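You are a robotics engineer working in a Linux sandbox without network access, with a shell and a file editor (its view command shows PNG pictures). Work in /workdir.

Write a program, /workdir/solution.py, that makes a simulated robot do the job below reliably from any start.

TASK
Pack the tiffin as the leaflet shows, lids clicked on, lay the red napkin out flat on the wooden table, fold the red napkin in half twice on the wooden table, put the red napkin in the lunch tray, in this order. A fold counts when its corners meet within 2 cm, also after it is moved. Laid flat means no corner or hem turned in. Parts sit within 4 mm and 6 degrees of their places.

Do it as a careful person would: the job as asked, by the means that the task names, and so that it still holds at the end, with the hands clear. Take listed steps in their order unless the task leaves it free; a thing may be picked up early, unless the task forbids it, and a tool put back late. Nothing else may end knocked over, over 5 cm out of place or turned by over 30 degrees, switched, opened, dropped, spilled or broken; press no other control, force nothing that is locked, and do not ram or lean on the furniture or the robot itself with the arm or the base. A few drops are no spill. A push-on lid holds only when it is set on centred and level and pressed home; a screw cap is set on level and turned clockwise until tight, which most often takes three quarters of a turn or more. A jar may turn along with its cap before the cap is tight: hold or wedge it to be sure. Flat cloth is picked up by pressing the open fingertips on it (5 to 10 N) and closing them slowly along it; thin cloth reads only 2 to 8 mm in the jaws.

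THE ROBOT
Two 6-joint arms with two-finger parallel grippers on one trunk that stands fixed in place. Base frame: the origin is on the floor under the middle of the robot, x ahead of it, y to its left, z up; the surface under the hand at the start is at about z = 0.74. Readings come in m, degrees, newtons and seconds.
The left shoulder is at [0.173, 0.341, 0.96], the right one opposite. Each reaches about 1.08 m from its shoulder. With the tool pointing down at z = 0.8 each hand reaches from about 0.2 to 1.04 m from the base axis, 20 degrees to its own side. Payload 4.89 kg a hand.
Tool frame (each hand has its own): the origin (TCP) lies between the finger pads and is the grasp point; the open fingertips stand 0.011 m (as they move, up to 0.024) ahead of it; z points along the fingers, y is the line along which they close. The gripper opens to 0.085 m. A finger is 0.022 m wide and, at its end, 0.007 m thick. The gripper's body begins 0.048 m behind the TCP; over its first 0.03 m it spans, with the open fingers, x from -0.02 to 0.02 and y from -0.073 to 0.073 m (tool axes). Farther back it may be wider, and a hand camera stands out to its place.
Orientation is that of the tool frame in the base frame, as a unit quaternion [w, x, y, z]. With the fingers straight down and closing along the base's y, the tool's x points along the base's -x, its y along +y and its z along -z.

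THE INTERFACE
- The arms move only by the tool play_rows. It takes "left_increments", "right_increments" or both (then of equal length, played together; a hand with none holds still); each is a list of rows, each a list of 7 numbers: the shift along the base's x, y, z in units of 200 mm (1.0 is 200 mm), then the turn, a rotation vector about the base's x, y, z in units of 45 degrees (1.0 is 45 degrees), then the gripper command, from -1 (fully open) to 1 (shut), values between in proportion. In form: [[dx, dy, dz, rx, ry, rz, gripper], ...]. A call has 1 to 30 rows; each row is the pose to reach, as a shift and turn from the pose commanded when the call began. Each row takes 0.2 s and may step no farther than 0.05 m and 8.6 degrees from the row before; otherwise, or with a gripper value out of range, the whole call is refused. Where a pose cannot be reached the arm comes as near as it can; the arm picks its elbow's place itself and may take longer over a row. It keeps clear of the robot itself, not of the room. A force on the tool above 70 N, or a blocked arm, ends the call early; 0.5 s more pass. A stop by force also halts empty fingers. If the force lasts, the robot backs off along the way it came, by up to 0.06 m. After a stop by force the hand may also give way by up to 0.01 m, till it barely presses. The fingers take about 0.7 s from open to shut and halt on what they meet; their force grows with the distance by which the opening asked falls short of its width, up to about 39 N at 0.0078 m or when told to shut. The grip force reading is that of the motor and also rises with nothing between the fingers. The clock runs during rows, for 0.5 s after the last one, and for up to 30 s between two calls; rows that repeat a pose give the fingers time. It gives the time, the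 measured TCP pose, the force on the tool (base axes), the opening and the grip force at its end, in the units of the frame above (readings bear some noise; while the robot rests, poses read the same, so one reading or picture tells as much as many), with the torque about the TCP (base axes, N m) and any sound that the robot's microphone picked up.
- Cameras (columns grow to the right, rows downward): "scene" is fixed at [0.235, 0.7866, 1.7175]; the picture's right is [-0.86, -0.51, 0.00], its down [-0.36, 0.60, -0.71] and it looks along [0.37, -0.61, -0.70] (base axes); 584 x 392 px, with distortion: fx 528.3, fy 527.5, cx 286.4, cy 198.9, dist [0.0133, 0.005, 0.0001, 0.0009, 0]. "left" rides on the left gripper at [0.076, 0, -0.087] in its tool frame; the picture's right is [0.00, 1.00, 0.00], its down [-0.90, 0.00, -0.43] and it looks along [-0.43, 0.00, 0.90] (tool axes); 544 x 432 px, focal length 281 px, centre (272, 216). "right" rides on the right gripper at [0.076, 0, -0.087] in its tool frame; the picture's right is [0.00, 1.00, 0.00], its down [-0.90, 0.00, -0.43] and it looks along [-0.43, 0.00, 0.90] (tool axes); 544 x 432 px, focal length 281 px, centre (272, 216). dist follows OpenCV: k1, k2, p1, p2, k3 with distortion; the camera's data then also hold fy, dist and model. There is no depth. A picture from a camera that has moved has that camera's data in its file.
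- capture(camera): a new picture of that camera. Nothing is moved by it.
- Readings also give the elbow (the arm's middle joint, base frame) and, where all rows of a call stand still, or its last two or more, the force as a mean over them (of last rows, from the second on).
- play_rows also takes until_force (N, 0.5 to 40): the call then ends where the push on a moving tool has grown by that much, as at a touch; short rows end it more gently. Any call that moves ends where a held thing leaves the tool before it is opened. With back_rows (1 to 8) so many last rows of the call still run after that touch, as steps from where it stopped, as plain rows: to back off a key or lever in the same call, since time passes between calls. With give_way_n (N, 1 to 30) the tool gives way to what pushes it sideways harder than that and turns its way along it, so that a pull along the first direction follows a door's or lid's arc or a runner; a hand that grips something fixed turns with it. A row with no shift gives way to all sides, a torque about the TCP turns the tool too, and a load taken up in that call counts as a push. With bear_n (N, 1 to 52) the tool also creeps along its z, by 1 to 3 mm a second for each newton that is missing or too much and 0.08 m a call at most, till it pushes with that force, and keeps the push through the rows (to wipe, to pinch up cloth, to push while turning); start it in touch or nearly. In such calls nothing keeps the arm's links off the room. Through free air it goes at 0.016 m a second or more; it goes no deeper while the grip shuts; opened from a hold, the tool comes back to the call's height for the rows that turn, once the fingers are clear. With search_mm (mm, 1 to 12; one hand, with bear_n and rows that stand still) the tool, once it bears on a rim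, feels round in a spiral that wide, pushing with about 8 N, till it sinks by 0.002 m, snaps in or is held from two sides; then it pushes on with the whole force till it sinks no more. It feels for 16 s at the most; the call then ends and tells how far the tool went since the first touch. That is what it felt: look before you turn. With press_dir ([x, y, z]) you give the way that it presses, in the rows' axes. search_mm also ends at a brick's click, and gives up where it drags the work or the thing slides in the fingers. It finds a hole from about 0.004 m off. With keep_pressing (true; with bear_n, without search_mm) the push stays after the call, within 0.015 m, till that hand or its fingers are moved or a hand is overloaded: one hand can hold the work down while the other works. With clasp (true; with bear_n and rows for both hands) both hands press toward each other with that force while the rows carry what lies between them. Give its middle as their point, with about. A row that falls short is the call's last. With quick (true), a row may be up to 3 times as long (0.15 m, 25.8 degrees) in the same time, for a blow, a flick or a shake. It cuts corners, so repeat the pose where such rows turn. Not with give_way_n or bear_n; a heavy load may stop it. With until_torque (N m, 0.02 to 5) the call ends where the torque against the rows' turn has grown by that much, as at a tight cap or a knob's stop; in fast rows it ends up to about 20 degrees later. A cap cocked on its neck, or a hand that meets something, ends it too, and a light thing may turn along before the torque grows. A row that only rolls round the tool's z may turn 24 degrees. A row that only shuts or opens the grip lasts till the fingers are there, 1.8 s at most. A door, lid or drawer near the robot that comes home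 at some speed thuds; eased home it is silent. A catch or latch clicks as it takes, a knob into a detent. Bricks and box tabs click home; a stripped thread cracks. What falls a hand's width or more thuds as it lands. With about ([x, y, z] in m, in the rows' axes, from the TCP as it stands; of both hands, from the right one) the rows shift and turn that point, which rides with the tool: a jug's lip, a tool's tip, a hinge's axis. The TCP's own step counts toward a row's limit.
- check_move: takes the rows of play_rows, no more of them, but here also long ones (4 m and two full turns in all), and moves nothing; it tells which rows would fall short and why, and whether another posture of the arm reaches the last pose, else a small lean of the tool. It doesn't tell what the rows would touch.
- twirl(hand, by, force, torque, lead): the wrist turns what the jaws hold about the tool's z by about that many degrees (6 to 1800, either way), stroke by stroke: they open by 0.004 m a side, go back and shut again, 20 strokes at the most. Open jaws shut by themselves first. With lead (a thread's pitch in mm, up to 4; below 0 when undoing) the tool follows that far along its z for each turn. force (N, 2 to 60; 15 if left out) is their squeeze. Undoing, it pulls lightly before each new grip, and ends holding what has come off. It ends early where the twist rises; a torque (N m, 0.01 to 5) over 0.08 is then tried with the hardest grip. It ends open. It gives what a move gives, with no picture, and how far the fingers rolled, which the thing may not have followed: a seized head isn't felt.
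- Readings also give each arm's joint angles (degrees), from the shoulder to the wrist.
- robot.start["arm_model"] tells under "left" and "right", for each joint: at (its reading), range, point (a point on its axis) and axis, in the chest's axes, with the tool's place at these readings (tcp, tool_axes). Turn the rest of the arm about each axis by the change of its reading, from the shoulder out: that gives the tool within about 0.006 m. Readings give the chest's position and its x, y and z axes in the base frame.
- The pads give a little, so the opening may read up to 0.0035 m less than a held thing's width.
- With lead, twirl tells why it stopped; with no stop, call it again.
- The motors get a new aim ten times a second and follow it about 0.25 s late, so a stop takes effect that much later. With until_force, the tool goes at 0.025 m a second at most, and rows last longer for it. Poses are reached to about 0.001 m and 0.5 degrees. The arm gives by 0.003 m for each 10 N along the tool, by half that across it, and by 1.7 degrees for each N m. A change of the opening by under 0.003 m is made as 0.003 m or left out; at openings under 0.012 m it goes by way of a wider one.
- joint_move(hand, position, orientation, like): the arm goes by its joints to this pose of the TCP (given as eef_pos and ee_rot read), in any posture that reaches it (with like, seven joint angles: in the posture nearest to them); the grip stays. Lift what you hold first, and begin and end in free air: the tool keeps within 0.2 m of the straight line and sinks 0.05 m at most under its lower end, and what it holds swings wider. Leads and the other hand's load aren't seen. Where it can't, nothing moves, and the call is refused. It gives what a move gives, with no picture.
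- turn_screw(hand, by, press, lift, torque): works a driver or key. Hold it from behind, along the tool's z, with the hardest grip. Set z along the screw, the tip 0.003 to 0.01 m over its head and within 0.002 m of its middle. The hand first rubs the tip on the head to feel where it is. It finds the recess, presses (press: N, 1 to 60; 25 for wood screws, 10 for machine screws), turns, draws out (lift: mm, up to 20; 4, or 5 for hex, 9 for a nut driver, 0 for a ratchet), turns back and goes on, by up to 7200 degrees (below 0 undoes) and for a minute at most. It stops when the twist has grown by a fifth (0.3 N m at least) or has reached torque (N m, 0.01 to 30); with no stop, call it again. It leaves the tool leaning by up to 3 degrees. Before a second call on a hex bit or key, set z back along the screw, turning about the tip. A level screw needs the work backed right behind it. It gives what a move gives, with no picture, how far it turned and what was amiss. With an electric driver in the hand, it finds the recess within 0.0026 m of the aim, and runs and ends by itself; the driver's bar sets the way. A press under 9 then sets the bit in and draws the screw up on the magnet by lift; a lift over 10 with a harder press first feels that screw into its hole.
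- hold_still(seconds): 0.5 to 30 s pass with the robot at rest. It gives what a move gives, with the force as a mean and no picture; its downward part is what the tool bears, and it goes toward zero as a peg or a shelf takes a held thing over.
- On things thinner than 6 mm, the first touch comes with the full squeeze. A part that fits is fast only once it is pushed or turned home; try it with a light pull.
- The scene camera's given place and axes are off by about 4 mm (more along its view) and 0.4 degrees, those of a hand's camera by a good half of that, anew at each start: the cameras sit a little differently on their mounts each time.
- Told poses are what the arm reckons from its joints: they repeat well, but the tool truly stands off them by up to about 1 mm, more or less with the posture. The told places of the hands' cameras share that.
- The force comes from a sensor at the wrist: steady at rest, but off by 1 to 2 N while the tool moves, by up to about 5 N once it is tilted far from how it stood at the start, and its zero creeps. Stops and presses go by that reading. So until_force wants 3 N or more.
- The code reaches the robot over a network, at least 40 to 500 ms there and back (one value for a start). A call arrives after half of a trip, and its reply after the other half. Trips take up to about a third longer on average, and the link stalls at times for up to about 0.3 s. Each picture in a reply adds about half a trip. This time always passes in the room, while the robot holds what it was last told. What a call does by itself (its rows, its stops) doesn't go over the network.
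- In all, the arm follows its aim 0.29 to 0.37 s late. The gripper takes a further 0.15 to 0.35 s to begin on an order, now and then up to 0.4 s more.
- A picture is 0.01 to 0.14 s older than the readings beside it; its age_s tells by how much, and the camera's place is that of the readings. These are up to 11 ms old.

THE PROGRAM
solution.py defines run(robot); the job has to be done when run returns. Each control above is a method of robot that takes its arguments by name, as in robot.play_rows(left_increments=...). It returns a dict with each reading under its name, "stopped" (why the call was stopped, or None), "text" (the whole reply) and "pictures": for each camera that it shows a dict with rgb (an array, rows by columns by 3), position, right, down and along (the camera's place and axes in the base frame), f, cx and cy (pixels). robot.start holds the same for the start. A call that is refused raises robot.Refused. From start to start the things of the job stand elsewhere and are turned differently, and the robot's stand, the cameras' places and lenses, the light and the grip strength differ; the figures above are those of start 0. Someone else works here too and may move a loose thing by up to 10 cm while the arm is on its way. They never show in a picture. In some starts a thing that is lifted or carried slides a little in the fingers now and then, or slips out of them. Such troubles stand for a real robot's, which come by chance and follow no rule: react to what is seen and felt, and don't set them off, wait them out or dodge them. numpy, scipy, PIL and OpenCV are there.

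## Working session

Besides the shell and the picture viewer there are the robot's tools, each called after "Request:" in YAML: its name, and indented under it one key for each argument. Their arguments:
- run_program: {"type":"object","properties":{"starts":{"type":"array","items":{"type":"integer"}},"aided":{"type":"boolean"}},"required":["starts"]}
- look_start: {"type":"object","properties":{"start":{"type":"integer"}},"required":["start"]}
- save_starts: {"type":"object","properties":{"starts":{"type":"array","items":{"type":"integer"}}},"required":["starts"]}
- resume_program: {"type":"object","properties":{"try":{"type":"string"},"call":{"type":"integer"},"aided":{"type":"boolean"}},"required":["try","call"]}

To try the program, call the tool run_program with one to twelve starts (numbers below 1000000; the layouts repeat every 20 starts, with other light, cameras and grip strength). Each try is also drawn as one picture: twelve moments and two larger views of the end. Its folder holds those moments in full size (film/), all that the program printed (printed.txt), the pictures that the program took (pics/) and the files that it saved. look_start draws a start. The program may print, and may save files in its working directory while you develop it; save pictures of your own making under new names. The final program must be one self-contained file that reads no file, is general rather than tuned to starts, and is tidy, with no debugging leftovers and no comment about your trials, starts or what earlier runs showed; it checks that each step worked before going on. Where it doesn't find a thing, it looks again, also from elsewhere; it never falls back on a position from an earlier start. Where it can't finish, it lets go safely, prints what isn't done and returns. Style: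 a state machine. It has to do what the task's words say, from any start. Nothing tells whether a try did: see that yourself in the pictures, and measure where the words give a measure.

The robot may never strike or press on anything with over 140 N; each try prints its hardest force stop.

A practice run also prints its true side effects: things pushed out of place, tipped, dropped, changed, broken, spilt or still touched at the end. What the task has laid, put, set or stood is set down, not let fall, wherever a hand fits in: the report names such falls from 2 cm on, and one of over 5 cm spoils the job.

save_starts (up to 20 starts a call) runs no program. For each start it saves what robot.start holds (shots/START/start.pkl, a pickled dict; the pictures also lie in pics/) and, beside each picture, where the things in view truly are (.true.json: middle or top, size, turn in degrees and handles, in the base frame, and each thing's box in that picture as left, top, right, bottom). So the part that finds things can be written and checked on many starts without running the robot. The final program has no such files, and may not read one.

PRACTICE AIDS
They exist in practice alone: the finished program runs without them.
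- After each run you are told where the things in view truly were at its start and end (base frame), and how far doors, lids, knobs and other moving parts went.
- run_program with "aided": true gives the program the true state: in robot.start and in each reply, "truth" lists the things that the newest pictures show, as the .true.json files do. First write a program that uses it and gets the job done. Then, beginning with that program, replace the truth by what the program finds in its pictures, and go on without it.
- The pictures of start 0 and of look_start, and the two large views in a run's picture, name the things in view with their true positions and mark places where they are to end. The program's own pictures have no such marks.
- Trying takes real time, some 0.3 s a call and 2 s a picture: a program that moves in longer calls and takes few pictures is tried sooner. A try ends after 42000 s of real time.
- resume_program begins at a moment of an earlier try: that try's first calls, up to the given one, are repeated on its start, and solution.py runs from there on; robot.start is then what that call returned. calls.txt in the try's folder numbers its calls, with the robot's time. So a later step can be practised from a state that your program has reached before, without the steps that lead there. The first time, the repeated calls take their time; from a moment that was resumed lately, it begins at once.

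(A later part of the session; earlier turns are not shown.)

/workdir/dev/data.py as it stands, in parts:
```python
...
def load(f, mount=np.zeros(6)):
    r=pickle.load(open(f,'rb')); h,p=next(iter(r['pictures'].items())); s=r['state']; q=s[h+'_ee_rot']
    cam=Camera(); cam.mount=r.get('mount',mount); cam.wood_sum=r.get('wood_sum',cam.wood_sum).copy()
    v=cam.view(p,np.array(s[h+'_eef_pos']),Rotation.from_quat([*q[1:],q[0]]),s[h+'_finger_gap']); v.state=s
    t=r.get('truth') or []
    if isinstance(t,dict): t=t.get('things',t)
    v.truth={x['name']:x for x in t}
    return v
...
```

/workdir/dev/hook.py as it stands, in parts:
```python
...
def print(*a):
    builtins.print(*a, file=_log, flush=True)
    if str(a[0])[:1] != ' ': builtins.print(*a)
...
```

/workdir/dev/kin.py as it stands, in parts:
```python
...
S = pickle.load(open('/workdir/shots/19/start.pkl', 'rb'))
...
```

```bash
cd /workdir && cat src/e_tiffin.py
```

```text
# ---------------------------------------------------------------- packing the tiffin

@dataclass(frozen=True)
class Grasp:
    entry: float        # opening on the way down
    squeeze: float      # opening asked for to hold the part
    width: float        # what the jaws then read
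    leeway: float       # by how much that reading may differ
    release: float      # opening that lets it go
    depth: float        # of the fingertips under the traced rim
    seat: float         # height of that rim over the bottom tin's rim, once the part is in its place
    top: float = 0.0    # of the part's highest point over the traced rim
    side: float = 0.0   # of the jaws from the part's axis


GRASPS = {
    TIN: Grasp(0.024, 0.0, 0.0042, 0.0027, 0.018, 0.018, 0.0, side=0.0505),
    TUB: Grasp(0.060, 0.039, 0.0437, 0.0027, 0.052, 0.015, -0.015),
    TUB_LID: Grasp(0.066, 0.047, 0.0517, 0.0027, 0.059, 0.0085, -0.0095, top=0.0015),
    RING: Grasp(0.016, 0.048, 0.047, 0.005, 0.028, 0.0045, -0.023, top=0.002),
    CUTLET_TIN: Grasp(0.022, 0.0, 0.0042, 0.0027, 0.018, 0.018, 0.043, side=0.0505),
    LID: Grasp(0.050, 0.0, 0.026, 0.003, 0.045, -0.011, 0.0455, top=0.026),
}
COVERS = (CUTLET_TIN, LID)
LOOKOUTS = [(0.52, 0.27, 1.10), (0.55, 0.40, 1.05), (0.55, 0.14, 1.05), (0.72, 0.36, 1.02), (0.72, 0.18, 1.02),
            (0.42, 0.30, 1.02), (0.60, -0.02, 1.08), (0.60, 0.55, 1.08)]
CLICKS = ('snap', 'click')


class Tiffin:
    """Packs the tiffin with the left hand."""

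    def __init__(self, rig):
        self.rig = rig
        self.places = {}    # part: where it was last seen
        self.packed = []
        self.board = None   # its corners
        self.held = None    # the part in the jaws
        self.offset = None  # of the middle of its rim, in the tool's axes

    # -- looking

    def top(self):
        """Height of the highest part that is not in the hand."""
        tops = [disc.centre[2] + GRASPS[part].top for part, disc in self.places.items() if part is not self.held]
        return max(tops + [BOARD + CUTLET_TIN.height])

    def seat(self, part):
        """Where the middle of the part's rim belongs."""
        return self.places[TIN].centre + GRASPS[part].seat * UP

    def look_from(self, pos, yaw=0.0):
        self.rig.travel({LEFT: Pose(np.array(pos), down(yaw), OPEN)}, self.top() + 0.045, within=0.15)
        return self.rig.look(LEFT)

    def looks(self, part, point):
        """How a part looks at a point: down in the tin the ring shows only its top face."""
        return SUNK_RING if part is RING and TIN in self.places and length(point - self.seat(RING)) < 0.01 else part

    def spot(self, view, part, around, reach):
        """Seeks the part at the height of a point first, then at the other heights where it could lie."""
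        loose = BOARD + part.height
        highest = loose if part is TIN else max(BOARD + TIN.height + GRASPS[part].seat, loose + TIN.height)
        fits = []
        for z in [around[2], *np.arange(loose, highest + 0.01, 0.014)]:
            fits.append(spot(view, self.looks(part, at(around, z)), at(around, z), reach))
            if fits[-1][1] > 0.7 or part not in self.places:
                break
        return max(fits, key=lambda fit: fit[1])[0]

    def spot_anywhere(self, view, part):
        return self.spot(view, part, at(view.tcp + [0.08, 0, 0], BOARD + part.height), view.tcp[2] - BOARD)

    def survey(self):
        """Looks over the table until every part has been seen."""
        for lookout in LOOKOUTS:
            view = self.look_from(lookout)
            for part in GRASPS:
                disc = part not in self.places and self.spot_anywhere(view, part)
                if disc:
                    self.places[part] = disc
            if len(self.places) == len(GRASPS):
                return self.find_board()
        raise Trouble('not found: ' + ', '.join(part.name for part in GRASPS if part not in self.places))

    def find_board(self):
        middle = np.mean([disc.centre for disc in self.places.values()], 0)
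        grid = plan_grid(at(middle, BOARD), 0.3, 0.004)
        for shift in (0.0, -0.08, 0.08):
            r, g, b = np.moveaxis(self.look_from(at(middle + [shift, 0, 0], 1.08)).colours(grid), -1, 0)
            self.board = patch_corners(grid, (b > 1.04 * r) & (b < 1.35 * r) & (g > r) & (r > 60))
            if self.board is not None and depth_inside(self.board, self.board.mean(0)) > TIN.radius:
                return
        raise Trouble('the board under the parts is not to be seen')

    def close_views(self, part, guess, yaws):
        """Pictures of the part from close by and from several sides, with its pose in each; None if it is not there."""
        views, discs = [], []
        # With the hand a little past the part, the camera looks down into the tin.
        past = 0.03 if part is CUTLET_TIN or length((guess - self.seat(TIN))[:2]) < 0.1 else 0.0
        for yaw in yaws:
            view = self.look_from(at(guess + past * toward(yaw), max(guess[2] + 0.08, self.top() + 0.045)), yaw)
            disc = self.spot(view, part, guess, 0.03)
            if not disc:
                return None
            views.append(view)
            discs.append(disc)
        return views, discs

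    def guesses(self, part):
        """Places to seek a part: where it was, where a wider look shows it, in the stack, all over the table."""
        last = self.places[part].centre
        yield last
        for count, lookout in enumerate([at(last - [0.04, 0, 0], 1.02)] + LOOKOUTS):
            disc = self.spot_anywhere(self.look_from(lookout), part)
            if disc:
                yield disc.centre
            if count == 0 and part is not TIN:
                yield self.seat(part)

    def find(self, part, yaws):
        for guess in self.guesses(part):
            found = self.close_views(part, guess, yaws)
            if found:
                return found
        raise Trouble(f'the {part.name} is not to be seen')

    def measure(self, part):
        """The part's pose from two sides."""
        views, discs = self.find(part, (-70, 20))
        guess = Disc.of(np.mean([disc.numbers() for disc in discs], 0))
        tries = around_pose(guess, 0.003, 0.001, 12, np.arange(-0.008, 0.009, 0.002))
        disc, share = best_fit(views, self.looks(part, guess.centre), tries, (1, 1, 0.01, 1, 1))
        report(self.rig, 'measure', part, disc, share)  #DBG
        if share < 0.45:
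            self.places[part] = discs[-1]
            raise Trouble(f'the pictures of the {part.name} do not agree')
        if depth_inside(self.board, disc.centre) > 0.008 and abs(disc.centre[2] - part.height - BOARD) < 0.002:
            disc = Disc(at(disc.centre, BOARD + part.height), UP)
        elif np.radians(disc.tilt) * 2 * part.radius < 0.6 * (BOARD - TABLE):
            disc.axis = UP
        self.places[part] = disc
        return disc

    def calibrate(self):
        """Finds out how the camera sits on the hand."""
        views, discs = self.find(CUTLET_TIN, (70, -10, -90))
        fits = [fit_pose([view], CUTLET_TIN, disc)[0] for view, disc in zip(views, discs)]
        mount, disc = fit_mount(views, CUTLET_TIN, fits)
        report(self.rig, f'mount {mount * 1000}', CUTLET_TIN, disc, agreement(views, CUTLET_TIN, disc))  #DBG
        if length(mount[:3]) > 0.015 or agreement(views, CUTLET_TIN, disc) < 0.45:
            raise Trouble('the pictures for the camera check do not agree')
        self.rig.cameras[LEFT].mount = mount
        self.places[CUTLET_TIN] = disc

    def follow(self, view, part, disc, height_spread=0.0005):
        """How far the part is from where it is expected, if a picture shows it about there and so tilted; else None."""
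        spread = (1, 1, height_spread, 0.005, 0.005)
        found, share = best_fit([view], part, around_pose(disc, 0.004, 0.0007, 0), spread, disc)
        report(self.rig, f'follow {(found.centre - disc.centre) * 1000}', part, found, share)  #DBG
        return at(found.centre - disc.centre, 0) if share > 0.4 else None

    def shift_stack(self, shift):
        for part in [TIN] + self.packed:
            self.places[part] = Disc(self.places[part].centre + at(shift, 0), UP)

    def follow_stack(self, view):
        """Notes where the stack stands, by its uppermost tin. Gives how far it has moved."""
        part = CUTLET_TIN if CUTLET_TIN in self.packed else TIN
        shift = self.follow(view, part, Disc(self.seat(part), UP))
        if shift is None:
            now = spot(view, part, self.seat(part), 0.12)[0]
            if not now or now.tilt > 4:
                raise Trouble(f'the {part.name} no longer stands where it did')
            shift = at(now.centre - self.seat(part), 0)
        if length(shift) > 0.0015:
            self.shift_stack(shift)
        return length(shift)

    def room(self, part, point):
        """How much room a part would have all round, standing on the board at a point."""
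        gaps = [length((point - place.centre)[:2]) - other.radius - part.radius
                for other, place in self.places.items() if other is not part and other not in self.packed]
        return min(gaps + [depth_inside(self.board, point) - 0.7 * part.radius])

    def free_spot(self, part):
        points = plan_grid(at(self.board.mean(0), BOARD), 0.15, 0.005).reshape(-1, 3)
        return max(points, key=lambda point: self.room(part, point) - 0.3 * stretch(LEFT, point))

    # -- picking up

    def grasp_pose(self, part, disc):
        """The way of holding the part that leaves the fingers most room and turns the wrist least."""
        grasp = GRASPS[part]
        tip = tip_length(grasp.width)
        half = max(grasp.entry, grasp.squeeze) / 2
        hull = [[x, side * (half + out), tip - back] for x in (-0.012, 0.012) for side in (-1, 1)
                for out, back in ((0.008, 0.0), (0.015, 0.03), (0.032, 0.05))] + [[0.1, 0, -0.065]]

        def merit(pose):
            points = pose.pos + pose.rot.apply(hull)
            room = [0.012, 3 * (points[:, 2].min() - TABLE)]
            for other, place in self.places.items():
                if other is not part:
                    beside = np.linalg.norm((points - place.centre)[:, :2], axis=-1) - other.radius
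                    over = points[:, 2] - place.centre[2] - GRASPS[other].top
                    room.append(np.maximum(np.abs(beside) if GRASPS[other].side else beside, over).min())
            return min(room) - 0.002 * (pose.rot * down().inv()).magnitude() - 0.2 * stretch(LEFT, pose.pos)

        poses = []
        for yaw, side in itertools.product(range(-90, 91, 15), (-grasp.side, grasp.side)):
            rot = swing(UP, disc.axis) * down(yaw)
            poses.append(Pose(disc.centre + rot.apply([0, side, grasp.depth - tip]), rot, grasp.entry))
        return max(poses, key=merit)

    def jaws_hold(self, part):
        return abs(self.rig.gap(LEFT) - GRASPS[part].width) < GRASPS[part].leeway

    def pick(self, part, disc):
        rig, grasp = self.rig, GRASPS[part]
        pose = self.grasp_pose(part, disc)
        rig.travel({LEFT: pose.shifted(disc.axis * (grasp.depth + grasp.top + 0.035))}, self.top() + 0.04, step=0.03)
        touched = rig.feel({LEFT: pose}, step=0.005)
        shift = self.follow(rig.look(LEFT), part, disc)
        if shift is None or length(shift) > 0.003 or (touched and length(rig.pos(LEFT) - pose.pos) > 0.004):
            raise Trouble(f'the {part.name} is not between the fingers')
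        if touched:
            rig.play({LEFT: rig.here(LEFT).shifted(0.003 * disc.axis)})
        rig.grip([LEFT], grasp.squeeze, rows=3)
        if not self.jaws_hold(part):
            rig.grip([LEFT], grasp.squeeze)
        if not self.jaws_hold(part):
            rig.grip([LEFT], grasp.entry)
            raise Trouble(f'the jaws did not close on the {part.name}')
        self.held, self.offset = part, rig.rot(LEFT).inv().apply(disc.centre - rig.pos(LEFT))
        self.offset[1] = np.sign(self.offset[1]) * grasp.side

    def in_hand(self):
        """Where the held part should be, by the way it was gripped."""
        rot = self.rig.rot(LEFT)
        return Disc(self.rig.pos(LEFT) + rot.apply(self.offset), rot.apply(-UP))

    def check_hold(self, view):
        """Makes sure that the part still sits in the jaws as it was gripped."""
        part, expected = self.held, self.in_hand()
        shift = self.follow(view, part, expected, height_spread=0.0015)
        if shift is None and part is RING and not colours_suit(view, part, expected):
            self.held = None
        if shift is None or length(shift) > 0.003:
            raise Trouble(f'the {part.name} has slipped')

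    # -- setting down

    def carrying(self, centre):
        """The pose that holds the part level with the middle of its rim at a point."""
        aim = self.rig.aims[LEFT]
        rot = swing(aim.rot.apply(-UP), UP) * aim.rot
        return Pose(centre - rot.apply(self.offset), rot, aim.gap)

    def carry(self, point):
        """Carries the part low over the others to above a point."""
        part = self.held
        pose = self.carrying(at(point, self.top() + part.height + 0.01))
        self.rig.travel({LEFT: pose}, pose.pos[2], step=0.02, within=0.0015)
        if not self.jaws_hold(part):
            self.held = None
            raise Trouble(f'the {part.name} slipped out of the fingers')

    def let_go(self):
        rig, grasp = self.rig, GRASPS[self.held]
        rig.grip([LEFT], grasp.release, rows=3)
        self.held = None
        away = rig.rot(LEFT).apply([0, 0, -(grasp.depth + grasp.top + 0.025)])
        rig.play({LEFT: rig.here(LEFT).shifted(away)}, step=0.008)

    def set_down(self):
        """Stands the held part on a free spot of the board."""
        part = self.held
        point = self.free_spot(part)
        self.carry(point)
        self.rig.feel({LEFT: self.carrying(at(point, TABLE + part.height - 0.004))})
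        self.places[part] = Disc(at(point, BOARD + part.height), UP)
        self.let_go()

    def waiting_place(self, part):
        """Where the held part leaves the stack in view: over it, or beside it if it would hide it."""
        if part not in COVERS:
            return self.seat(part)
        aside = self.rig.rot(LEFT).apply([0, 0.105, 0])
        side = self.offset[1] if GRASPS[part].side else aside @ (self.rig.pos(LEFT) - self.seat(part))
        return self.seat(part) + np.copysign(1, side) * aside

    def lower_into_place(self, part, nudge):
        """Lowers the held part until it rests. Says whether it went home."""
        rig = self.rig
        goal = at(self.places[TUB if part is TUB_LID else TIN].centre, self.seat(part)[2]) + nudge
        self.carry(goal)
        pose = self.carrying(goal)
        if part is RING:
            # The fingers are inside the ring, so they can only go down as far as the tub's lid.
            pose = pose.at_height(self.seat(TUB_LID)[2] + GRASPS[TUB_LID].top + tip_length(GRASPS[RING].release))
            rig.feel({LEFT: pose}, step=0.003)
            home = rig.pos(LEFT)[2] < pose.pos[2] + 0.005
        else:
            rests = rig.feel({LEFT: pose.shifted(-0.008 * UP)}, step=0.003)
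            print('   short', round((rig.pos(LEFT)[2] - pose.pos[2]) * 1000, 1), rests)  #DBG
            if 0.0025 < rig.pos(LEFT)[2] - pose.pos[2] < 0.007:
                rig.press([LEFT], 6, rows=2, search_mm=2)
                print('SEARCHED', part.name, (rig.pos(LEFT) - pose.pos) * 1000)  #DBG
            home = rests and rig.pos(LEFT)[2] < pose.pos[2] + 0.0025
        return home and (part in COVERS or self.follow_stack(rig.look(LEFT)) < 0.003)

    def insert(self, part, nudge):
        for _ in range(3):
            self.carry(self.waiting_place(part))
            view = self.rig.look(LEFT)
            self.check_hold(view)
            if self.follow_stack(view) < 0.004:
                break
        if not self.lower_into_place(part, nudge):
            raise Trouble(f'the {part.name} does not go into its place')
        self.places[part] = Disc(self.seat(part), UP)
        self.let_go()

    # -- the steps

    def stand_tin(self):
        """Says whether the bottom tin stands level and well on the board; moves it to such a place if not."""
        if CUTLET_TIN in self.packed:
            self.shift_stack(self.measure(CUTLET_TIN).centre - self.seat(CUTLET_TIN))
            return True
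        disc = self.measure(TIN)
        for part in self.packed:
            if length(self.places[part].centre - self.seat(part)) > 0.004:
                self.places[part] = Disc(self.seat(part), UP)
        no_better_place = self.room(TIN, self.free_spot(TIN)) < 0.012
        if disc.tilt < 2 and (depth_inside(self.board, disc.centre) > 0.7 * TIN.radius or no_better_place):
            return True
        self.pick(TIN, disc)
        self.set_down()
        return False

    def put(self, part, failures):
        """Says whether a part is seen to sit in its place; moves it there, or to a level spot first, if not."""
        disc = self.measure(part)
        miss = disc.centre - self.seat(part)
        if part in COVERS and abs(miss[2]) < 0.0025 and disc.tilt < 2:
            # Only a cover that is nested in the stack lies this low and level.
            self.shift_stack(miss)
        elif part not in COVERS and length(miss[:2]) < 0.01:
            self.follow_stack(self.rig.look(LEFT))
        miss = disc.centre - self.seat(part)
        if length(miss[:2]) < 0.004 and abs(miss[2]) < 0.0035 and disc.tilt < 6:
            return True
        self.place(part, failures)
        return False

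    def place(self, part, failures):
        """Moves a part to its seat, aiming a little to one side after repeated failures."""
        disc = self.places[part]
        self.pick(part, disc)
        self.rig.sounds = ''
        if disc.tilt > 2:
            self.set_down()
        else:
            self.insert(part, 0.0013 * toward(137 * failures) * (failures > 2))

    def click(self, part):
        """Presses on the middle of a lid, harder and harder, until it is heard to snap."""
        rig = self.rig
        pose = Pose(self.seat(part) + (GRASPS[part].top + tip_length(0)) * UP, down(), 0.0)
        rig.travel({LEFT: pose.shifted(0.03 * UP)}, self.top() + 0.04)
        rig.grip([LEFT], 0.0)
        if not rig.feel({LEFT: pose.shifted(-0.007 * UP)}) or rig.pos(LEFT)[2] > pose.pos[2] + 0.004:
            raise Trouble(f'the {part.name} is not under the fingers')
        for force in (20, 30, 40, 52):
            rig.press([LEFT], force, rows=6)
            if any(sound in rig.sounds for sound in CLICKS):
                break
        rig.play({LEFT: pose.shifted(0.05 * UP)}, step=0.01)
        return any(sound in rig.sounds for sound in CLICKS)
```

```bash
cd /workdir && cat src/c_rims.py; cat dev/pk.py dev/mont.py dev/kin.py
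```

```text
# ---------------------------------------------------------------- finding the tiffin's parts

@dataclass
class Disc:
    """Where a round part is: the middle of its rim and the way its axis points."""
    centre: np.ndarray
    axis: np.ndarray

    @property
    def tilt(self):
        return float(np.degrees(np.arccos(min(self.axis[2], 1.0))))

    def spokes(self, count):
        angles = np.linspace(0, 2 * np.pi, count, endpoint=False)
        return swing(UP, self.axis).apply(np.column_stack([np.cos(angles), np.sin(angles), 0 * angles]))

    def numbers(self):
        return np.r_[self.centre, self.axis[:2] / self.axis[2]]

    @staticmethod
    def of(numbers):
        return Disc(np.array(numbers[:3]), unit([numbers[3], numbers[4], 1.0]))


def bright_line(channel):
    return lambda inside, on, outside: channel(on) - (channel(inside) + channel(outside)) / 2


def bright_face(channel):
    return lambda inside, on, outside: channel(inside) - channel(outside)


def any_border(inside, on, outside):
    return np.abs(inside - outside).max(-1)


@dataclass(frozen=True)
class Circle:
    """A round edge of a part."""
    radius: float
    edge: Callable      # how much the colours inside, on and outside it look like this edge
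    width: float = 0.0  # how far to each side those colours are taken, at the least


@dataclass(frozen=True)
class Part:
    name: str
    radius: float       # of its rim
    height: float       # of that rim over the part's foot
    circles: tuple      # the edges that are traced
    cue: Callable       # what the rim looks like from afar
    suits: Callable     # whether the colours at fractions of the radius are this part's
    lean: float         # the greatest tilt that is looked for


STEEL_RIM = (Circle(0.0518, any_border), Circle(0.0494, any_border))
TIN = Part('bottom tin', 0.0507, 0.046, STEEL_RIM, bright_line(white),
           lambda band: band(orange, 0, 0.8, 75) < 32 and band(navy, 0, 0.5, 95) < 30, 12)
TUB = Part('mayo tub', 0.0205, 0.028, (Circle(0.02045, bright_line(yellow), 0.0022),), bright_line(yellow),
           lambda band: band(lemon, 0.95, 1.05) > 15 and band(lemon, 0, 0.6) > -15, 30)
TUB_LID = Part('tub lid', 0.0255, 0.012, (Circle(0.0256, bright_face(white)),), bright_face(white),
               lambda band: band(white, 0, 0.85, 5) > max(100, 0.6 * band(grey, 0, 0.85, 80))
               and band(lemon, 0, 0.9, 70) < 15, 30)
RING = Part('cooling ring', 0.047, 0.019, (Circle(0.0469, bright_face(cyan), 0.0015),), bright_face(cyan),
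            lambda band: band(cyan, 0.7, 0.95, 75) > 40, 18)
SUNK_RING = Part('cooling ring', 0.046, 0.019, (Circle(0.0453, bright_face(blue)),), bright_face(blue),
                 lambda band: band(cyan, 0.7, 0.95, 75) > 20, 6)
CUTLET_TIN = Part('cutlet tin', 0.0507, 0.050, STEEL_RIM, bright_line(white),
                  lambda band: band(orange, 0, 0.8, 75) > 32, 12)
LID = Part('tiffin lid', 0.052, 0.0085, (Circle(0.052, any_border),), any_border,
           lambda band: band(navy, 0, 0.5, 90) > 30, 12)
EDGE_CONTRAST = 6.0


def pixel_size(view, point):
    return length(view.origin - point) / view.picture['f']


def colours_suit(view, part, disc):
    def band(channel, inner, outer, percentile=50):
        radii = part.radius * np.sqrt(np.linspace(inner ** 2, outer ** 2, 6))
        values = channel(view.colours(disc.centre + radii[:, None, None] * disc.spokes(24)))
        return np.nanpercentile(values, percentile) if np.isfinite(values).any() else np.nan
    return bool(part.suits(band))


def likely_places(view, part, around, reach, most=4):
    """Spots within reach of a point that have rim-like edges all round them, the best first."""
    step = 0.002
    grid = plan_grid(around, reach + part.radius + 0.01, step)
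    slack = cv2.getStructuringElement(cv2.MORPH_ELLIPSE, (3, 3))
    plan, width = view.colours(grid), max(0.0022, 1.8 * pixel_size(view, around))

    def shifted(image, offset):
        matrix = np.float32([[1, 0, -offset[1] / step], [0, 1, -offset[0] / step]])
        return cv2.warpAffine(image, matrix, grid.shape[:2], borderMode=cv2.BORDER_REPLICATE)

    votes = 0
    for spoke in Disc(around, UP).spokes(32):
        strength = part.cue(shifted(plan, -width * spoke), plan, shifted(plan, width * spoke))
        vote = np.nan_to_num(np.clip(strength / (3 * EDGE_CONTRAST), 0, 1), nan=0.25).astype(np.float32)
        votes = votes + shifted(cv2.dilate(vote, slack), part.radius * spoke) / 32
    votes = cv2.GaussianBlur(votes, (0, 0), 0.7) * (np.linalg.norm(grid - around, axis=-1) <= reach)
    peaks = (votes == ndimage.maximum_filter(votes, 11)) & (votes > 0.3)
    places = (Disc(place, UP) for place in grid[peaks][np.argsort(-votes[peaks])])
    return [place for place in places if colours_suit(view, part, place)][:most]


def outline(view, circle, disc, count):
    """Points on an edge, and steps of one pixel across it."""
    spokes = disc.spokes(count)
    points = disc.centre + circle.radius * spokes
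    pixels_per_mm = np.linalg.norm(view.pixels(points + 0.001 * spokes) - view.pixels(points), axis=-1)
    return points, 0.001 * spokes / pixels_per_mm[:, None]


def edge_strength(view, circle, points, across):
    across = across * np.maximum(1.3, circle.width / np.linalg.norm(across, axis=-1, keepdims=True))
    return circle.edge(view.colours(points - across), view.colours(points), view.colours(points + across))


def around_pose(guess, slack, step, lean, heights=(0.0,)):
    """Shifts and tilts of a guess."""
    centres = np.vstack([plan_grid(guess.centre + z * UP, slack, step).reshape(-1, 3) for z in heights])
    return centres, [guess.axis] + [turn(toward(way), tilt).apply(guess.axis) for tilt in np.arange(6, lean + 1, 6)
                                    for way in np.arange(0, 360, 60 if tilt < 10 else 30)]


def likely_poses(views, part, centres, axes):
    """For each axis the middle that puts the part's outline best on edges; the best of these first."""
    scored, middle = [], centres.mean(0)
    for axis in axes:
        strengths = []
        for view, circle in itertools.product(views, part.circles):
            points, across = outline(view, circle, Disc(middle, axis), 32)
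            strengths.append(edge_strength(view, circle, (centres - middle)[:, None] + points, across))
        votes = np.tanh(np.nan_to_num(np.hstack(strengths), nan=EDGE_CONTRAST) / (3 * EDGE_CONTRAST))
        scores = votes.mean(-1) - 0.05 * length(axis - axes[0])
        scored.append((scores.max(), Disc(centres[scores.argmax()], axis)))
    return [disc for _, disc in sorted(scored, key=lambda entry: -entry[0])]


def trace(view, part, disc):
    """The edges next to the part's outline: their pixels and radii, and at how many points they were sought."""
    offsets = np.linspace(-3, 3, 41)
    pixels, radii, sought = [], [], 0
    for circle in part.circles:
        points, across = outline(view, circle, disc, 60)
        probes = points[:, None] + offsets[:, None] * across[:, None]
        strength = edge_strength(view, circle, probes, across[:, None])
        seen = np.isfinite(strength).all(-1)
        strength = ndimage.gaussian_filter1d(np.nan_to_num(strength), 3, mode='nearest')
        peaks = (strength == ndimage.maximum_filter1d(strength, 9)) & (strength > EDGE_CONTRAST) & (np.abs(offsets) < 2.6)
        good = seen & peaks.any(-1)
        pixels.append(view.pixels(probes[good, np.where(peaks, np.abs(offsets), np.inf)[good].argmin(-1)]))
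        radii += [circle.radius] * good.sum()
        sought += max(seen.sum(), 0.55 * len(seen))
    return np.vstack(pixels), np.array(radii), sought


def misses(view, disc, traced):
    """By how many pixels the traced edges miss the outline of a part in this pose."""
    pixels, radii, _ = traced
    spokes = view.on_plane(pixels, disc.centre, disc.axis) - disc.centre
    lengths = np.linalg.norm(spokes, axis=-1)
    on_outline = view.pixels(disc.centre + spokes * (radii / lengths)[:, None])
    return np.sign(lengths - radii) * np.linalg.norm(pixels - on_outline, axis=-1)


def agreement(views, part, disc):
    """The share of the part's outline that lies on edges, in the view where that is least."""
    traces = [(view, trace(view, part, disc)) for view in views]
    return float(min(np.sum(np.abs(misses(view, disc, traced)) < 0.9) / traced[2] for view, traced in traces))


def softened(errors):
    """Errors in pixels, weighed so that stray edges count for little."""
    return errors / np.sqrt(0.2 + 0.3 * errors ** 2)


def fit_pose(views, part, disc, prior=None, spread=(1, 1, 0.01, 1, 1)):
    """Fits the part's outline in all views. Gives its pose and how well the views agree with it."""
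    expected = (prior or disc).numbers()
    for _ in range(3):
        traces = [(view, trace(view, part, disc)) for view in views]

        def errors(numbers):
            found = [softened(misses(view, Disc.of(numbers), traced)) for view, traced in traces]
            return np.concatenate(found + [(numbers - expected) / spread])

        disc = Disc.of(least_squares(errors, disc.numbers(), x_scale=[1, 1, 1, 30, 30], max_nfev=10).x)
    return disc, agreement(views, part, disc)


def best_fit(views, part, tries, spread, prior=None):
    """Fits from the likeliest of the middles and axes to try, and keeps the fit that agrees best."""
    fits = [fit_pose(views, part, disc, prior, spread) for disc in likely_poses(views, part, *tries)[:4]]
    return next(fit for fit in fits if fit[1] > max(share for _, share in fits) - 0.05)


def spot(view, part, around, reach):
    """The part's pose as one picture shows it within reach of a point, and how well it fits; or None and zero."""
    best, best_share = None, 0.0
    for place in likely_places(view, part, around, reach):
        tries = around_pose(place, 0.005, max(0.001, pixel_size(view, around) * 0.8), part.lean)
        disc, share = best_fit([view], part, tries, (1, 1, 0.003, 0.1, 0.1))
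        if share > max(best_share, 0.55) and disc.tilt < part.lean + 10 and colours_suit(view, part, disc):
            best, best_share = disc, share
    return best, best_share


def fit_mount(views, part, discs):
    """How the camera sits on the hand, from pictures of one part on the board taken from several sides."""
    spread = np.array([0.003] * 3 + [0.003] * 3)
    numbers = np.r_[np.zeros(6), np.mean([disc.numbers() for disc in discs], 0)]
    for _ in range(3):
        traces = [(view, trace(view, part, disc)) for view, disc in zip(views, discs)]

        def errors(trial):
            for view in views:
                view.remount(trial[:6])
            found = [softened(misses(view, Disc.of(trial[6:]), traced)) / 2 for view, traced in traces]
            return np.concatenate(found + [trial[:6] / spread, [(trial[8] - BOARD - part.height) / 0.0005]])

        if not numbers[:6].any():
            # Where the views disagree about the part's middle gives a first guess at the camera's shift.
            rows = np.vstack([np.hstack([-view.axes, np.eye(3)[:, :2]]) for view in views])
            seen = np.concatenate([disc.centre - (BOARD + part.height) * UP for disc in discs])
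            numbers[[0, 1, 2, 6, 7]], numbers[8] = np.linalg.lstsq(rows, seen, rcond=None)[0], BOARD + part.height
        numbers = least_squares(errors, numbers, x_scale=[1] * 9 + [30, 30]).x
        errors(numbers)
        discs = [Disc.of(numbers[6:])] * len(views)
    return numbers[:6], discs[0]


"""montage of saved captures: pk.py out cols scale files..."""
import sys, pickle, cv2, numpy as np
def sheet(ims, cols, out='/workdir/v/a.png'):
    H=max(i.shape[0] for i in ims); W=max(i.shape[1] for i in ims)
    ims=[cv2.copyMakeBorder(i,0,H-i.shape[0],0,W-i.shape[1],0) for i in ims]
    while len(ims)%cols: ims.append(np.zeros_like(ims[0]))
    cv2.imwrite(out,np.vstack([np.hstack(ims[i:i+cols]) for i in range(0,len(ims),cols)]))
def label(im, t):
    im=np.ascontiguousarray(im); cv2.putText(im,str(t),(3,14),0,0.5,(0,255,0),1); return im
if __name__=='__main__':
    ims=[]
    for f in sys.argv[3:]:
        p=next(iter(pickle.load(open(f,'rb'))['pictures'].values()))
        im=np.array(p['rgb'])[::-1,::-1,::-1].copy(); s=float(sys.argv[2])
        ims.append(label(cv2.resize(im,None,fx=s,fy=s,interpolation=cv2.INTER_AREA if s<1 else cv2.INTER_CUBIC),f.split('start')[1][:-4]))
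    sheet(ims,int(sys.argv[1]))
import sys, cv2, numpy as np, argparse, os
ap=argparse.ArgumentParser(); ap.add_argument('out'); ap.add_argument('files',nargs='+'); ap.add_argument('-c',type=int,default=2); ap.add_argument('-s',type=float,default=1); ap.add_argument('-r',action='store_true')
a=ap.parse_args()
ims=[]
for f in a.files:
    im=cv2.imread(f)
    if a.r: im=im[::-1,::-1].copy()
    im=cv2.resize(im,None,fx=a.s,fy=a.s,interpolation=cv2.INTER_CUBIC if a.s>1 else cv2.INTER_AREA)
    cv2.putText(im,os.path.basename(f)[:-4],(3,14),0,0.5,(0,255,0),1)
    ims.append(im)
H=max(i.shape[0] for i in ims); W=max(i.shape[1] for i in ims)
ims=[cv2.copyMakeBorder(i,0,H-i.shape[0],0,W-i.shape[1],0) for i in ims]
while len(ims)%a.c: ims.append(np.zeros_like(ims[0]))
cv2.imwrite(a.out,np.vstack([np.hstack(ims[i:i+a.c]) for i in range(0,len(ims),a.c)]))
import numpy as np, pickle
from base import *
S = pickle.load(open('/workdir/shots/19/start.pkl', 'rb'))
def fk(h, q):
    m = S['arm_model'][h]; R = np.eye(3); t = np.array([0, 0, 0.96]); pts = []; axs = []
    for a, p, at, qi in zip(m['axis'], m['point'], m['at'], q):
        pts.append(R @ p + t); axs.append(R @ a)
        Rj = Rot.from_rotvec(np.array(a) * (qi - at), degrees=True).as_matrix()
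        t = t + R @ (p - Rj @ p); R = R @ Rj
    return R @ m['tcp'] + t, R @ np.array(m['tool_axes']).T, np.array(pts), np.array(axs)
def ik(h, p, R):
    m = S['arm_model'][h]; q = np.array(m['at'], float); R = R.as_matrix()
    for i in range(200):
        x, M, pts, axs = fk(h, q)
        e = np.r_[p - x, 0.2 * Rot.from_matrix(R @ M.T).as_rotvec()]
        if np.linalg.norm(e) < 1e-4: break
        J = np.vstack([np.cross(axs, x - pts).T, 0.2 * axs.T])
        dq = np.degrees(J.T @ np.linalg.solve(J @ J.T + 1e-3 * np.eye(6), e))
        q += dq * min(1, 15 / np.abs(dq).max()); q[3] = max(q[3], 2)
    return q, np.linalg.norm(e)
def caps(h, q):
    x, M, P, A = fk(h, q)
    T = lambda v: x + M @ v
    u = lambda v: v / np.linalg.norm(v)
    w3 = T([0, 0, -0.242])
    return {'fore': (P[3], P[4], 0.042), 'w1': (P[4] - 0.02 * u(P[5] - P[4]), P[5], 0.042), 'w2': (P[5] - 0.02 * u(w3 - P[5]), w3, 0.042), 'w3': (T([0, 0, -0.262]), T([0, 0, -0.1]), 0.042),
            'cam': (T([0.078, 0, -0.095]), T([0.04, 0, -0.11]), 0.022), 'box': (T([-0.045, 0, -0.085]), T([-0.045, 0, -0.105]), 0.017), 'fing': (T([0, 0.05, -0.06]), T([0, -0.05, -0.06]), 0.022)}
def segd(a, b):
    t = np.linspace(0, 1, 25)[:, None]
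    A = a[0] + t * (a[1] - a[0]); B = b[0] + t * (b[1] - b[0])
    return np.linalg.norm(A[:, None] - B[None], axis=2).min() - a[2] - b[2]
def pair(pl, Rl, pr, Rr):
    ql, el = ik('left', tip(pl, Rl), Rl); qr, er = ik('right', tip(pr, Rr), Rr)
    cl, cr = caps('left', ql), caps('right', qr)
    d = min((segd(a, b), i, j) for i, a in cl.items() for j, b in cr.items())
    return 'err %.3f %.3f elbow %.0f %.0f j6 %.0f %.0f clear %.3f %s %s' % (el, er, ql[3], qr[3], ql[6], qr[6], *d)
```

View /workdir/start0/pics/000_scene.png

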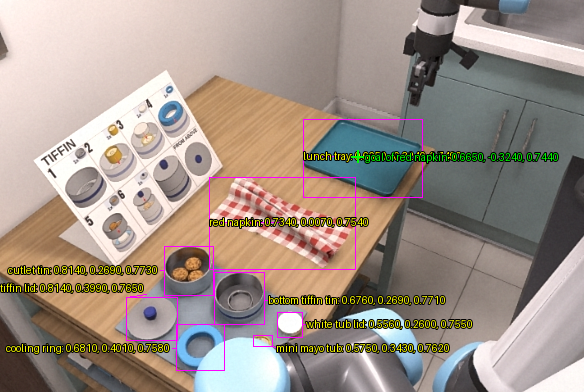

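```bash
cd /workdir && python3 - <<'E'
import json,glob,numpy as np
for s in range(20):
    f=glob.glob(f'shots/{s}/pics/*scene.true.json')[0]; t=json.load(open(f))
    t=t.get('things',t) if isinstance(t,dict) else t
    d={x['name']:x for x in t}
    n=d['red napkin']; tr=d.get('lunch tray'); tin=d.get('bottom tiffin tin')
    print(s,np.round(n['own_corners'],3)[:,:2].tolist(), 'tray',tr and (tr['centre'][:2],tr.get('turn',tr.get('yaw'))),'tin',tin and tin['centre'][:2])
print(n); print(tr); print(d.keys())
E
ls runs | tail -30
```

```text
0 [[0.901, 0.091], [0.894, -0.089], [0.569, -0.078], [0.573, 0.087]] tray ([0.665, -0.324], -89.0) tin [0.676, 0.269]
1 [[0.801, -0.059], [0.794, -0.238], [0.469, -0.228], [0.473, -0.063]] tray ([0.591, -0.473], -90.0) tin [0.576, 0.119]
2 [[0.851, -0.009], [0.844, -0.188], [0.519, -0.178], [0.523, -0.013]] tray ([0.641, -0.423], -90.0) tin [0.626, 0.169]
3 [[0.801, -0.009], [0.794, -0.189], [0.469, -0.178], [0.473, -0.013]] tray ([0.591, -0.423], -90.0) tin [0.576, 0.169]
023_start35
024_start0
024_start23
024_start24
024_start25
024_start26
024_start28
024_start29
024_start30
024_start31
024_start32
024_start36
024_start39
025_start0
026_start0
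027_start0
028_start0
029_start0
030_start0
031_start0
032_start0
033_start0
034_start0
035_start0
036_start0
037_start0
038_start0
039_start0
040_start0
041_start0Traceback (most recent call last):
  File "<stdin>", line 7, in <module>
KeyError: 'centre'
```

```bash
cd /workdir && python3 - <<'E'
import json,glob,numpy as np
for s in range(20):
    d={}
    for f in glob.glob(f'shots/{s}/pics/*.true.json'):
        t=json.load(open(f))
        t=t.get('things',t) if isinstance(t,dict) else t
        for x in t:
            if 'centre' in x or x['name'] not in d: d[x['name']]=x
    n=d['red napkin']; tr=d.get('lunch tray',{}); tin=d.get('bottom tiffin tin',{})
    print(s,np.round(n['own_corners'],3)[:,:2].tolist(), 'tray',tr.get('centre'),tr.get('turn',tr.get('yaw')),'tin',tin.get('centre'))
print(n); print(tr); print(d.keys())
E
```

```text
0 [[0.901, 0.091], [0.894, -0.089], [0.569, -0.078], [0.573, 0.087]] tray [0.665, -0.324, 0.749] -89.0 tin [0.676, 0.269, 0.771]
1 [[0.801, -0.059], [0.794, -0.238], [0.469, -0.228], [0.473, -0.063]] tray [0.591, -0.473, 0.749] -90.0 tin [0.576, 0.119, 0.771]
2 [[0.851, -0.009], [0.844, -0.188], [0.519, -0.178], [0.523, -0.013]] tray [0.641, -0.423, 0.749] -90.0 tin [0.626, 0.169, 0.771]
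3 [[0.801, -0.009], [0.794, -0.189], [0.469, -0.178], [0.473, -0.013]] tray [0.591, -0.423, 0.749] -90.0 tin [0.576, 0.169, 0.771]
4 [[0.951, -0.009], [0.944, -0.189], [0.619, -0.178], [0.623, -0.013]] tray None -90.0 tin [0.724, 0.168, 0.771]
5 [[0.951, 0.091], [0.944, -0.089], [0.619, -0.078], [0.623, 0.087]] tray [0.741, -0.323, 0.749] -90.0 tin [0.726, 0.277, 0.771]
6 [[0.851, 0.041], [0.844, -0.139], [0.519, -0.128], [0.523, 0.037]] tray [0.641, -0.373, 0.749] -90.0 tin [0.626, 0.219, 0.771]
7 [[0.851, -0.009], [0.844, -0.188], [0.519, -0.178], [0.523, -0.013]] tray [0.619, -0.427, 0.749] -92.0 tin [0.623, 0.177, 0.771]
8 [[0.851, -0.009], [0.844, -0.188], [0.519, -0.178], [0.523, -0.013]] tray [0.641, -0.423, 0.749] -90.0 tin [0.626, 0.169, 0.771]
9 [[0.751, 0.141], [0.744, -0.039], [0.419, -0.028], [0.423, 0.137]] tray [0.541, -0.273, 0.749] -90.0 tin [0.526, 0.319, 0.771]
10 [[0.901, 0.091], [0.894, -0.089], [0.569, -0.078], [0.573, 0.087]] tray [0.691, -0.323, 0.749] -90.0 tin [0.607, 0.177, 0.768]
11 [[0.801, 0.041], [0.794, -0.138], [0.469, -0.128], [0.473, 0.037]] tray [0.591, -0.373, 0.749] -90.0 tin [0.577, 0.217, 0.771]
12 [[0.851, 0.141], [0.844, -0.039], [0.519, -0.028], [0.523, 0.137]] tray [0.641, -0.273, 0.749] -90.0 tin [0.626, 0.319, 0.771]
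13 [[0.801, 0.041], [0.794, -0.138], [0.469, -0.128], [0.473, 0.037]] tray [0.577, -0.373, 0.749] -90.0 tin [0.576, 0.219, 0.771]
14 [[0.901, 0.091], [0.894, -0.089], [0.569, -0.078], [0.573, 0.087]] tray [0.691, -0.323, 0.749] -90.0 tin [0.676, 0.269, 0.771]
15 [[0.801, -0.009], [0.794, -0.188], [0.469, -0.178], [0.473, -0.013]] tray [0.591, -0.423, 0.749] -90.0 tin [0.576, 0.169, 0.771]
16 [[0.901, -0.009], [0.894, -0.188], [0.569, -0.178], [0.573, -0.013]] tray [0.691, -0.423, 0.749] -90.0 tin [0.599, 0.126, 0.771]
17 [[0.901, 0.091], [0.894, -0.089], [0.569, -0.078], [0.573, 0.087]] tray [0.691, -0.323, 0.749] -90.0 tin [0.676, 0.269, 0.771]
18 [[0.851, 0.041], [0.844, -0.139], [0.519, -0.128], [0.523, 0.037]] tray [0.641, -0.373, 0.749] -90.0 tin [0.625, 0.214, 0.771]
19 [[0.801, -0.009], [0.794, -0.188], [0.469, -0.178], [0.473, -0.013]] tray [0.591, -0.423, 0.749] -90.0 tin [0.576, 0.169, 0.771]
{'name': 'red napkin', 'centre': [0.634, -0.093, 0.754], 'corners': [[0.473, -0.013, 0.742], [0.469, -0.178, 0.741], [0.794, -0.188, 0.744], [0.801, -0.009, 0.741]], 'top_z': 0.791, 'own_corners': [[0.801, -0.009, 0.741], [0.794, -0.188, 0.744], [0.469, -0.178, 0.741], [0.473, -0.013, 0.742]], 'lies_open': 0.4, 'box': [0, 61, 124, 307]}
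{'name': 'lunch tray', 'centre': [0.591, -0.423, 0.749], 'size': [0.245, 0.27, 0.018], 'yaw': -90.0, 'tilt': 0, 'foot_top_z': [0.74, 0.758]}
dict_keys(['bottom tiffin tin', 'mini mayo tub', 'cooling ring', 'cutlet tin', 'white tub lid', 'tiffin lid', 'red napkin', 'wooden table', 'lunch tray', 'tiffin board'])
```

```bash
cd /workdir/dev && cat base.py | head -30; python3 - <<'E'
from kin import *
m=S['arm_model']['right']; print(np.round(m['point'],3), np.round(m['axis'],2), m['range'])
E
```

```text
import numpy as np, cv2, pickle, json
from scipy.spatial.transform import Rotation as Rot

DOWN = Rot.from_quat([0, 1, 0, 0])
def quat_rot(q): return Rot.from_quat([q[1], q[2], q[3], q[0]])
def down(yaw=0, pitch=0, roll=0):
    return Rot.from_euler('z', yaw, degrees=True) * Rot.from_euler('y', -pitch, degrees=True) * Rot.from_euler('x', roll, degrees=True) * DOWN
def gcmd(gap): return float(np.clip(1 - 2 * gap / 0.085, -1, 1))

class Bot:
    def __init__(s, robot):
        s.r = robot; s.last = robot.start; s.n = 0
        s.gap = {h: (0.085 if s.last[h+'_finger_force'] < 3 and s.last[h+'_finger_gap']>0.083 else s.last[h+'_finger_gap'] if s.last[h+'_finger_force'] < 3 else 0) for h in ('left', 'right')}
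    def pos(s, h): return np.array(s.last[h + '_eef_pos'], float)
    def rot(s, h): return quat_rot(s.last[h + '_ee_rot'])
    def force(s, h): return np.array(s.last[h + '_contact_force'], float)
    def move(s, speed=0.04, turn=8.0, hold=0, verbose=False, minrows=1, **kw):
        goals = {h: kw.pop(h) for h in ('left', 'right') if h in kw}
        while True:
            d = {}; n = minrows
            for h, (p, R, g) in goals.items():
                dp = np.zeros(3) if p is None else np.array(p) - s.pos(h)
                dr = np.zeros(3) if R is None else (R * s.rot(h).inv()).as_rotvec(degrees=True)
                g0 = s.gap[h]
                if g is not None: s.gap[h] = g
                d[h] = dp, dr, g0
                n = max(n, int(np.ceil(np.linalg.norm(dp) / speed)), int(np.ceil(np.linalg.norm(dr) / turn)))
            m = min(n, 30 - hold)
            args = {}
            for h, (dp, dr, g0) in d.items():
[[ 0.06  -0.42   0.   ]
 [ 0.068 -0.282  0.   ]
 [ 0.068 -0.282  0.   ]
 [ 0.056 -0.413  0.425]
 [ 0.444 -0.436  0.377]
 [ 0.452 -0.309  0.377]
 [ 0.551 -0.315  0.277]] [[ 0.    0.    1.  ]
 [ 0.06  1.    0.  ]
 [ 0.    0.    0.  ]
 [ 0.06  1.    0.  ]
 [-0.06 -1.    0.  ]
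 [-1.    0.06  0.  ]
 [-0.   -0.   -1.  ]] [[-170.0, 170.0], [-95.0, 112.0], [0.0, 0.0], [2.0, 164.0], [-66.0, 273.0], [-170.0, 170.0], [-175.0, 175.0]]
```

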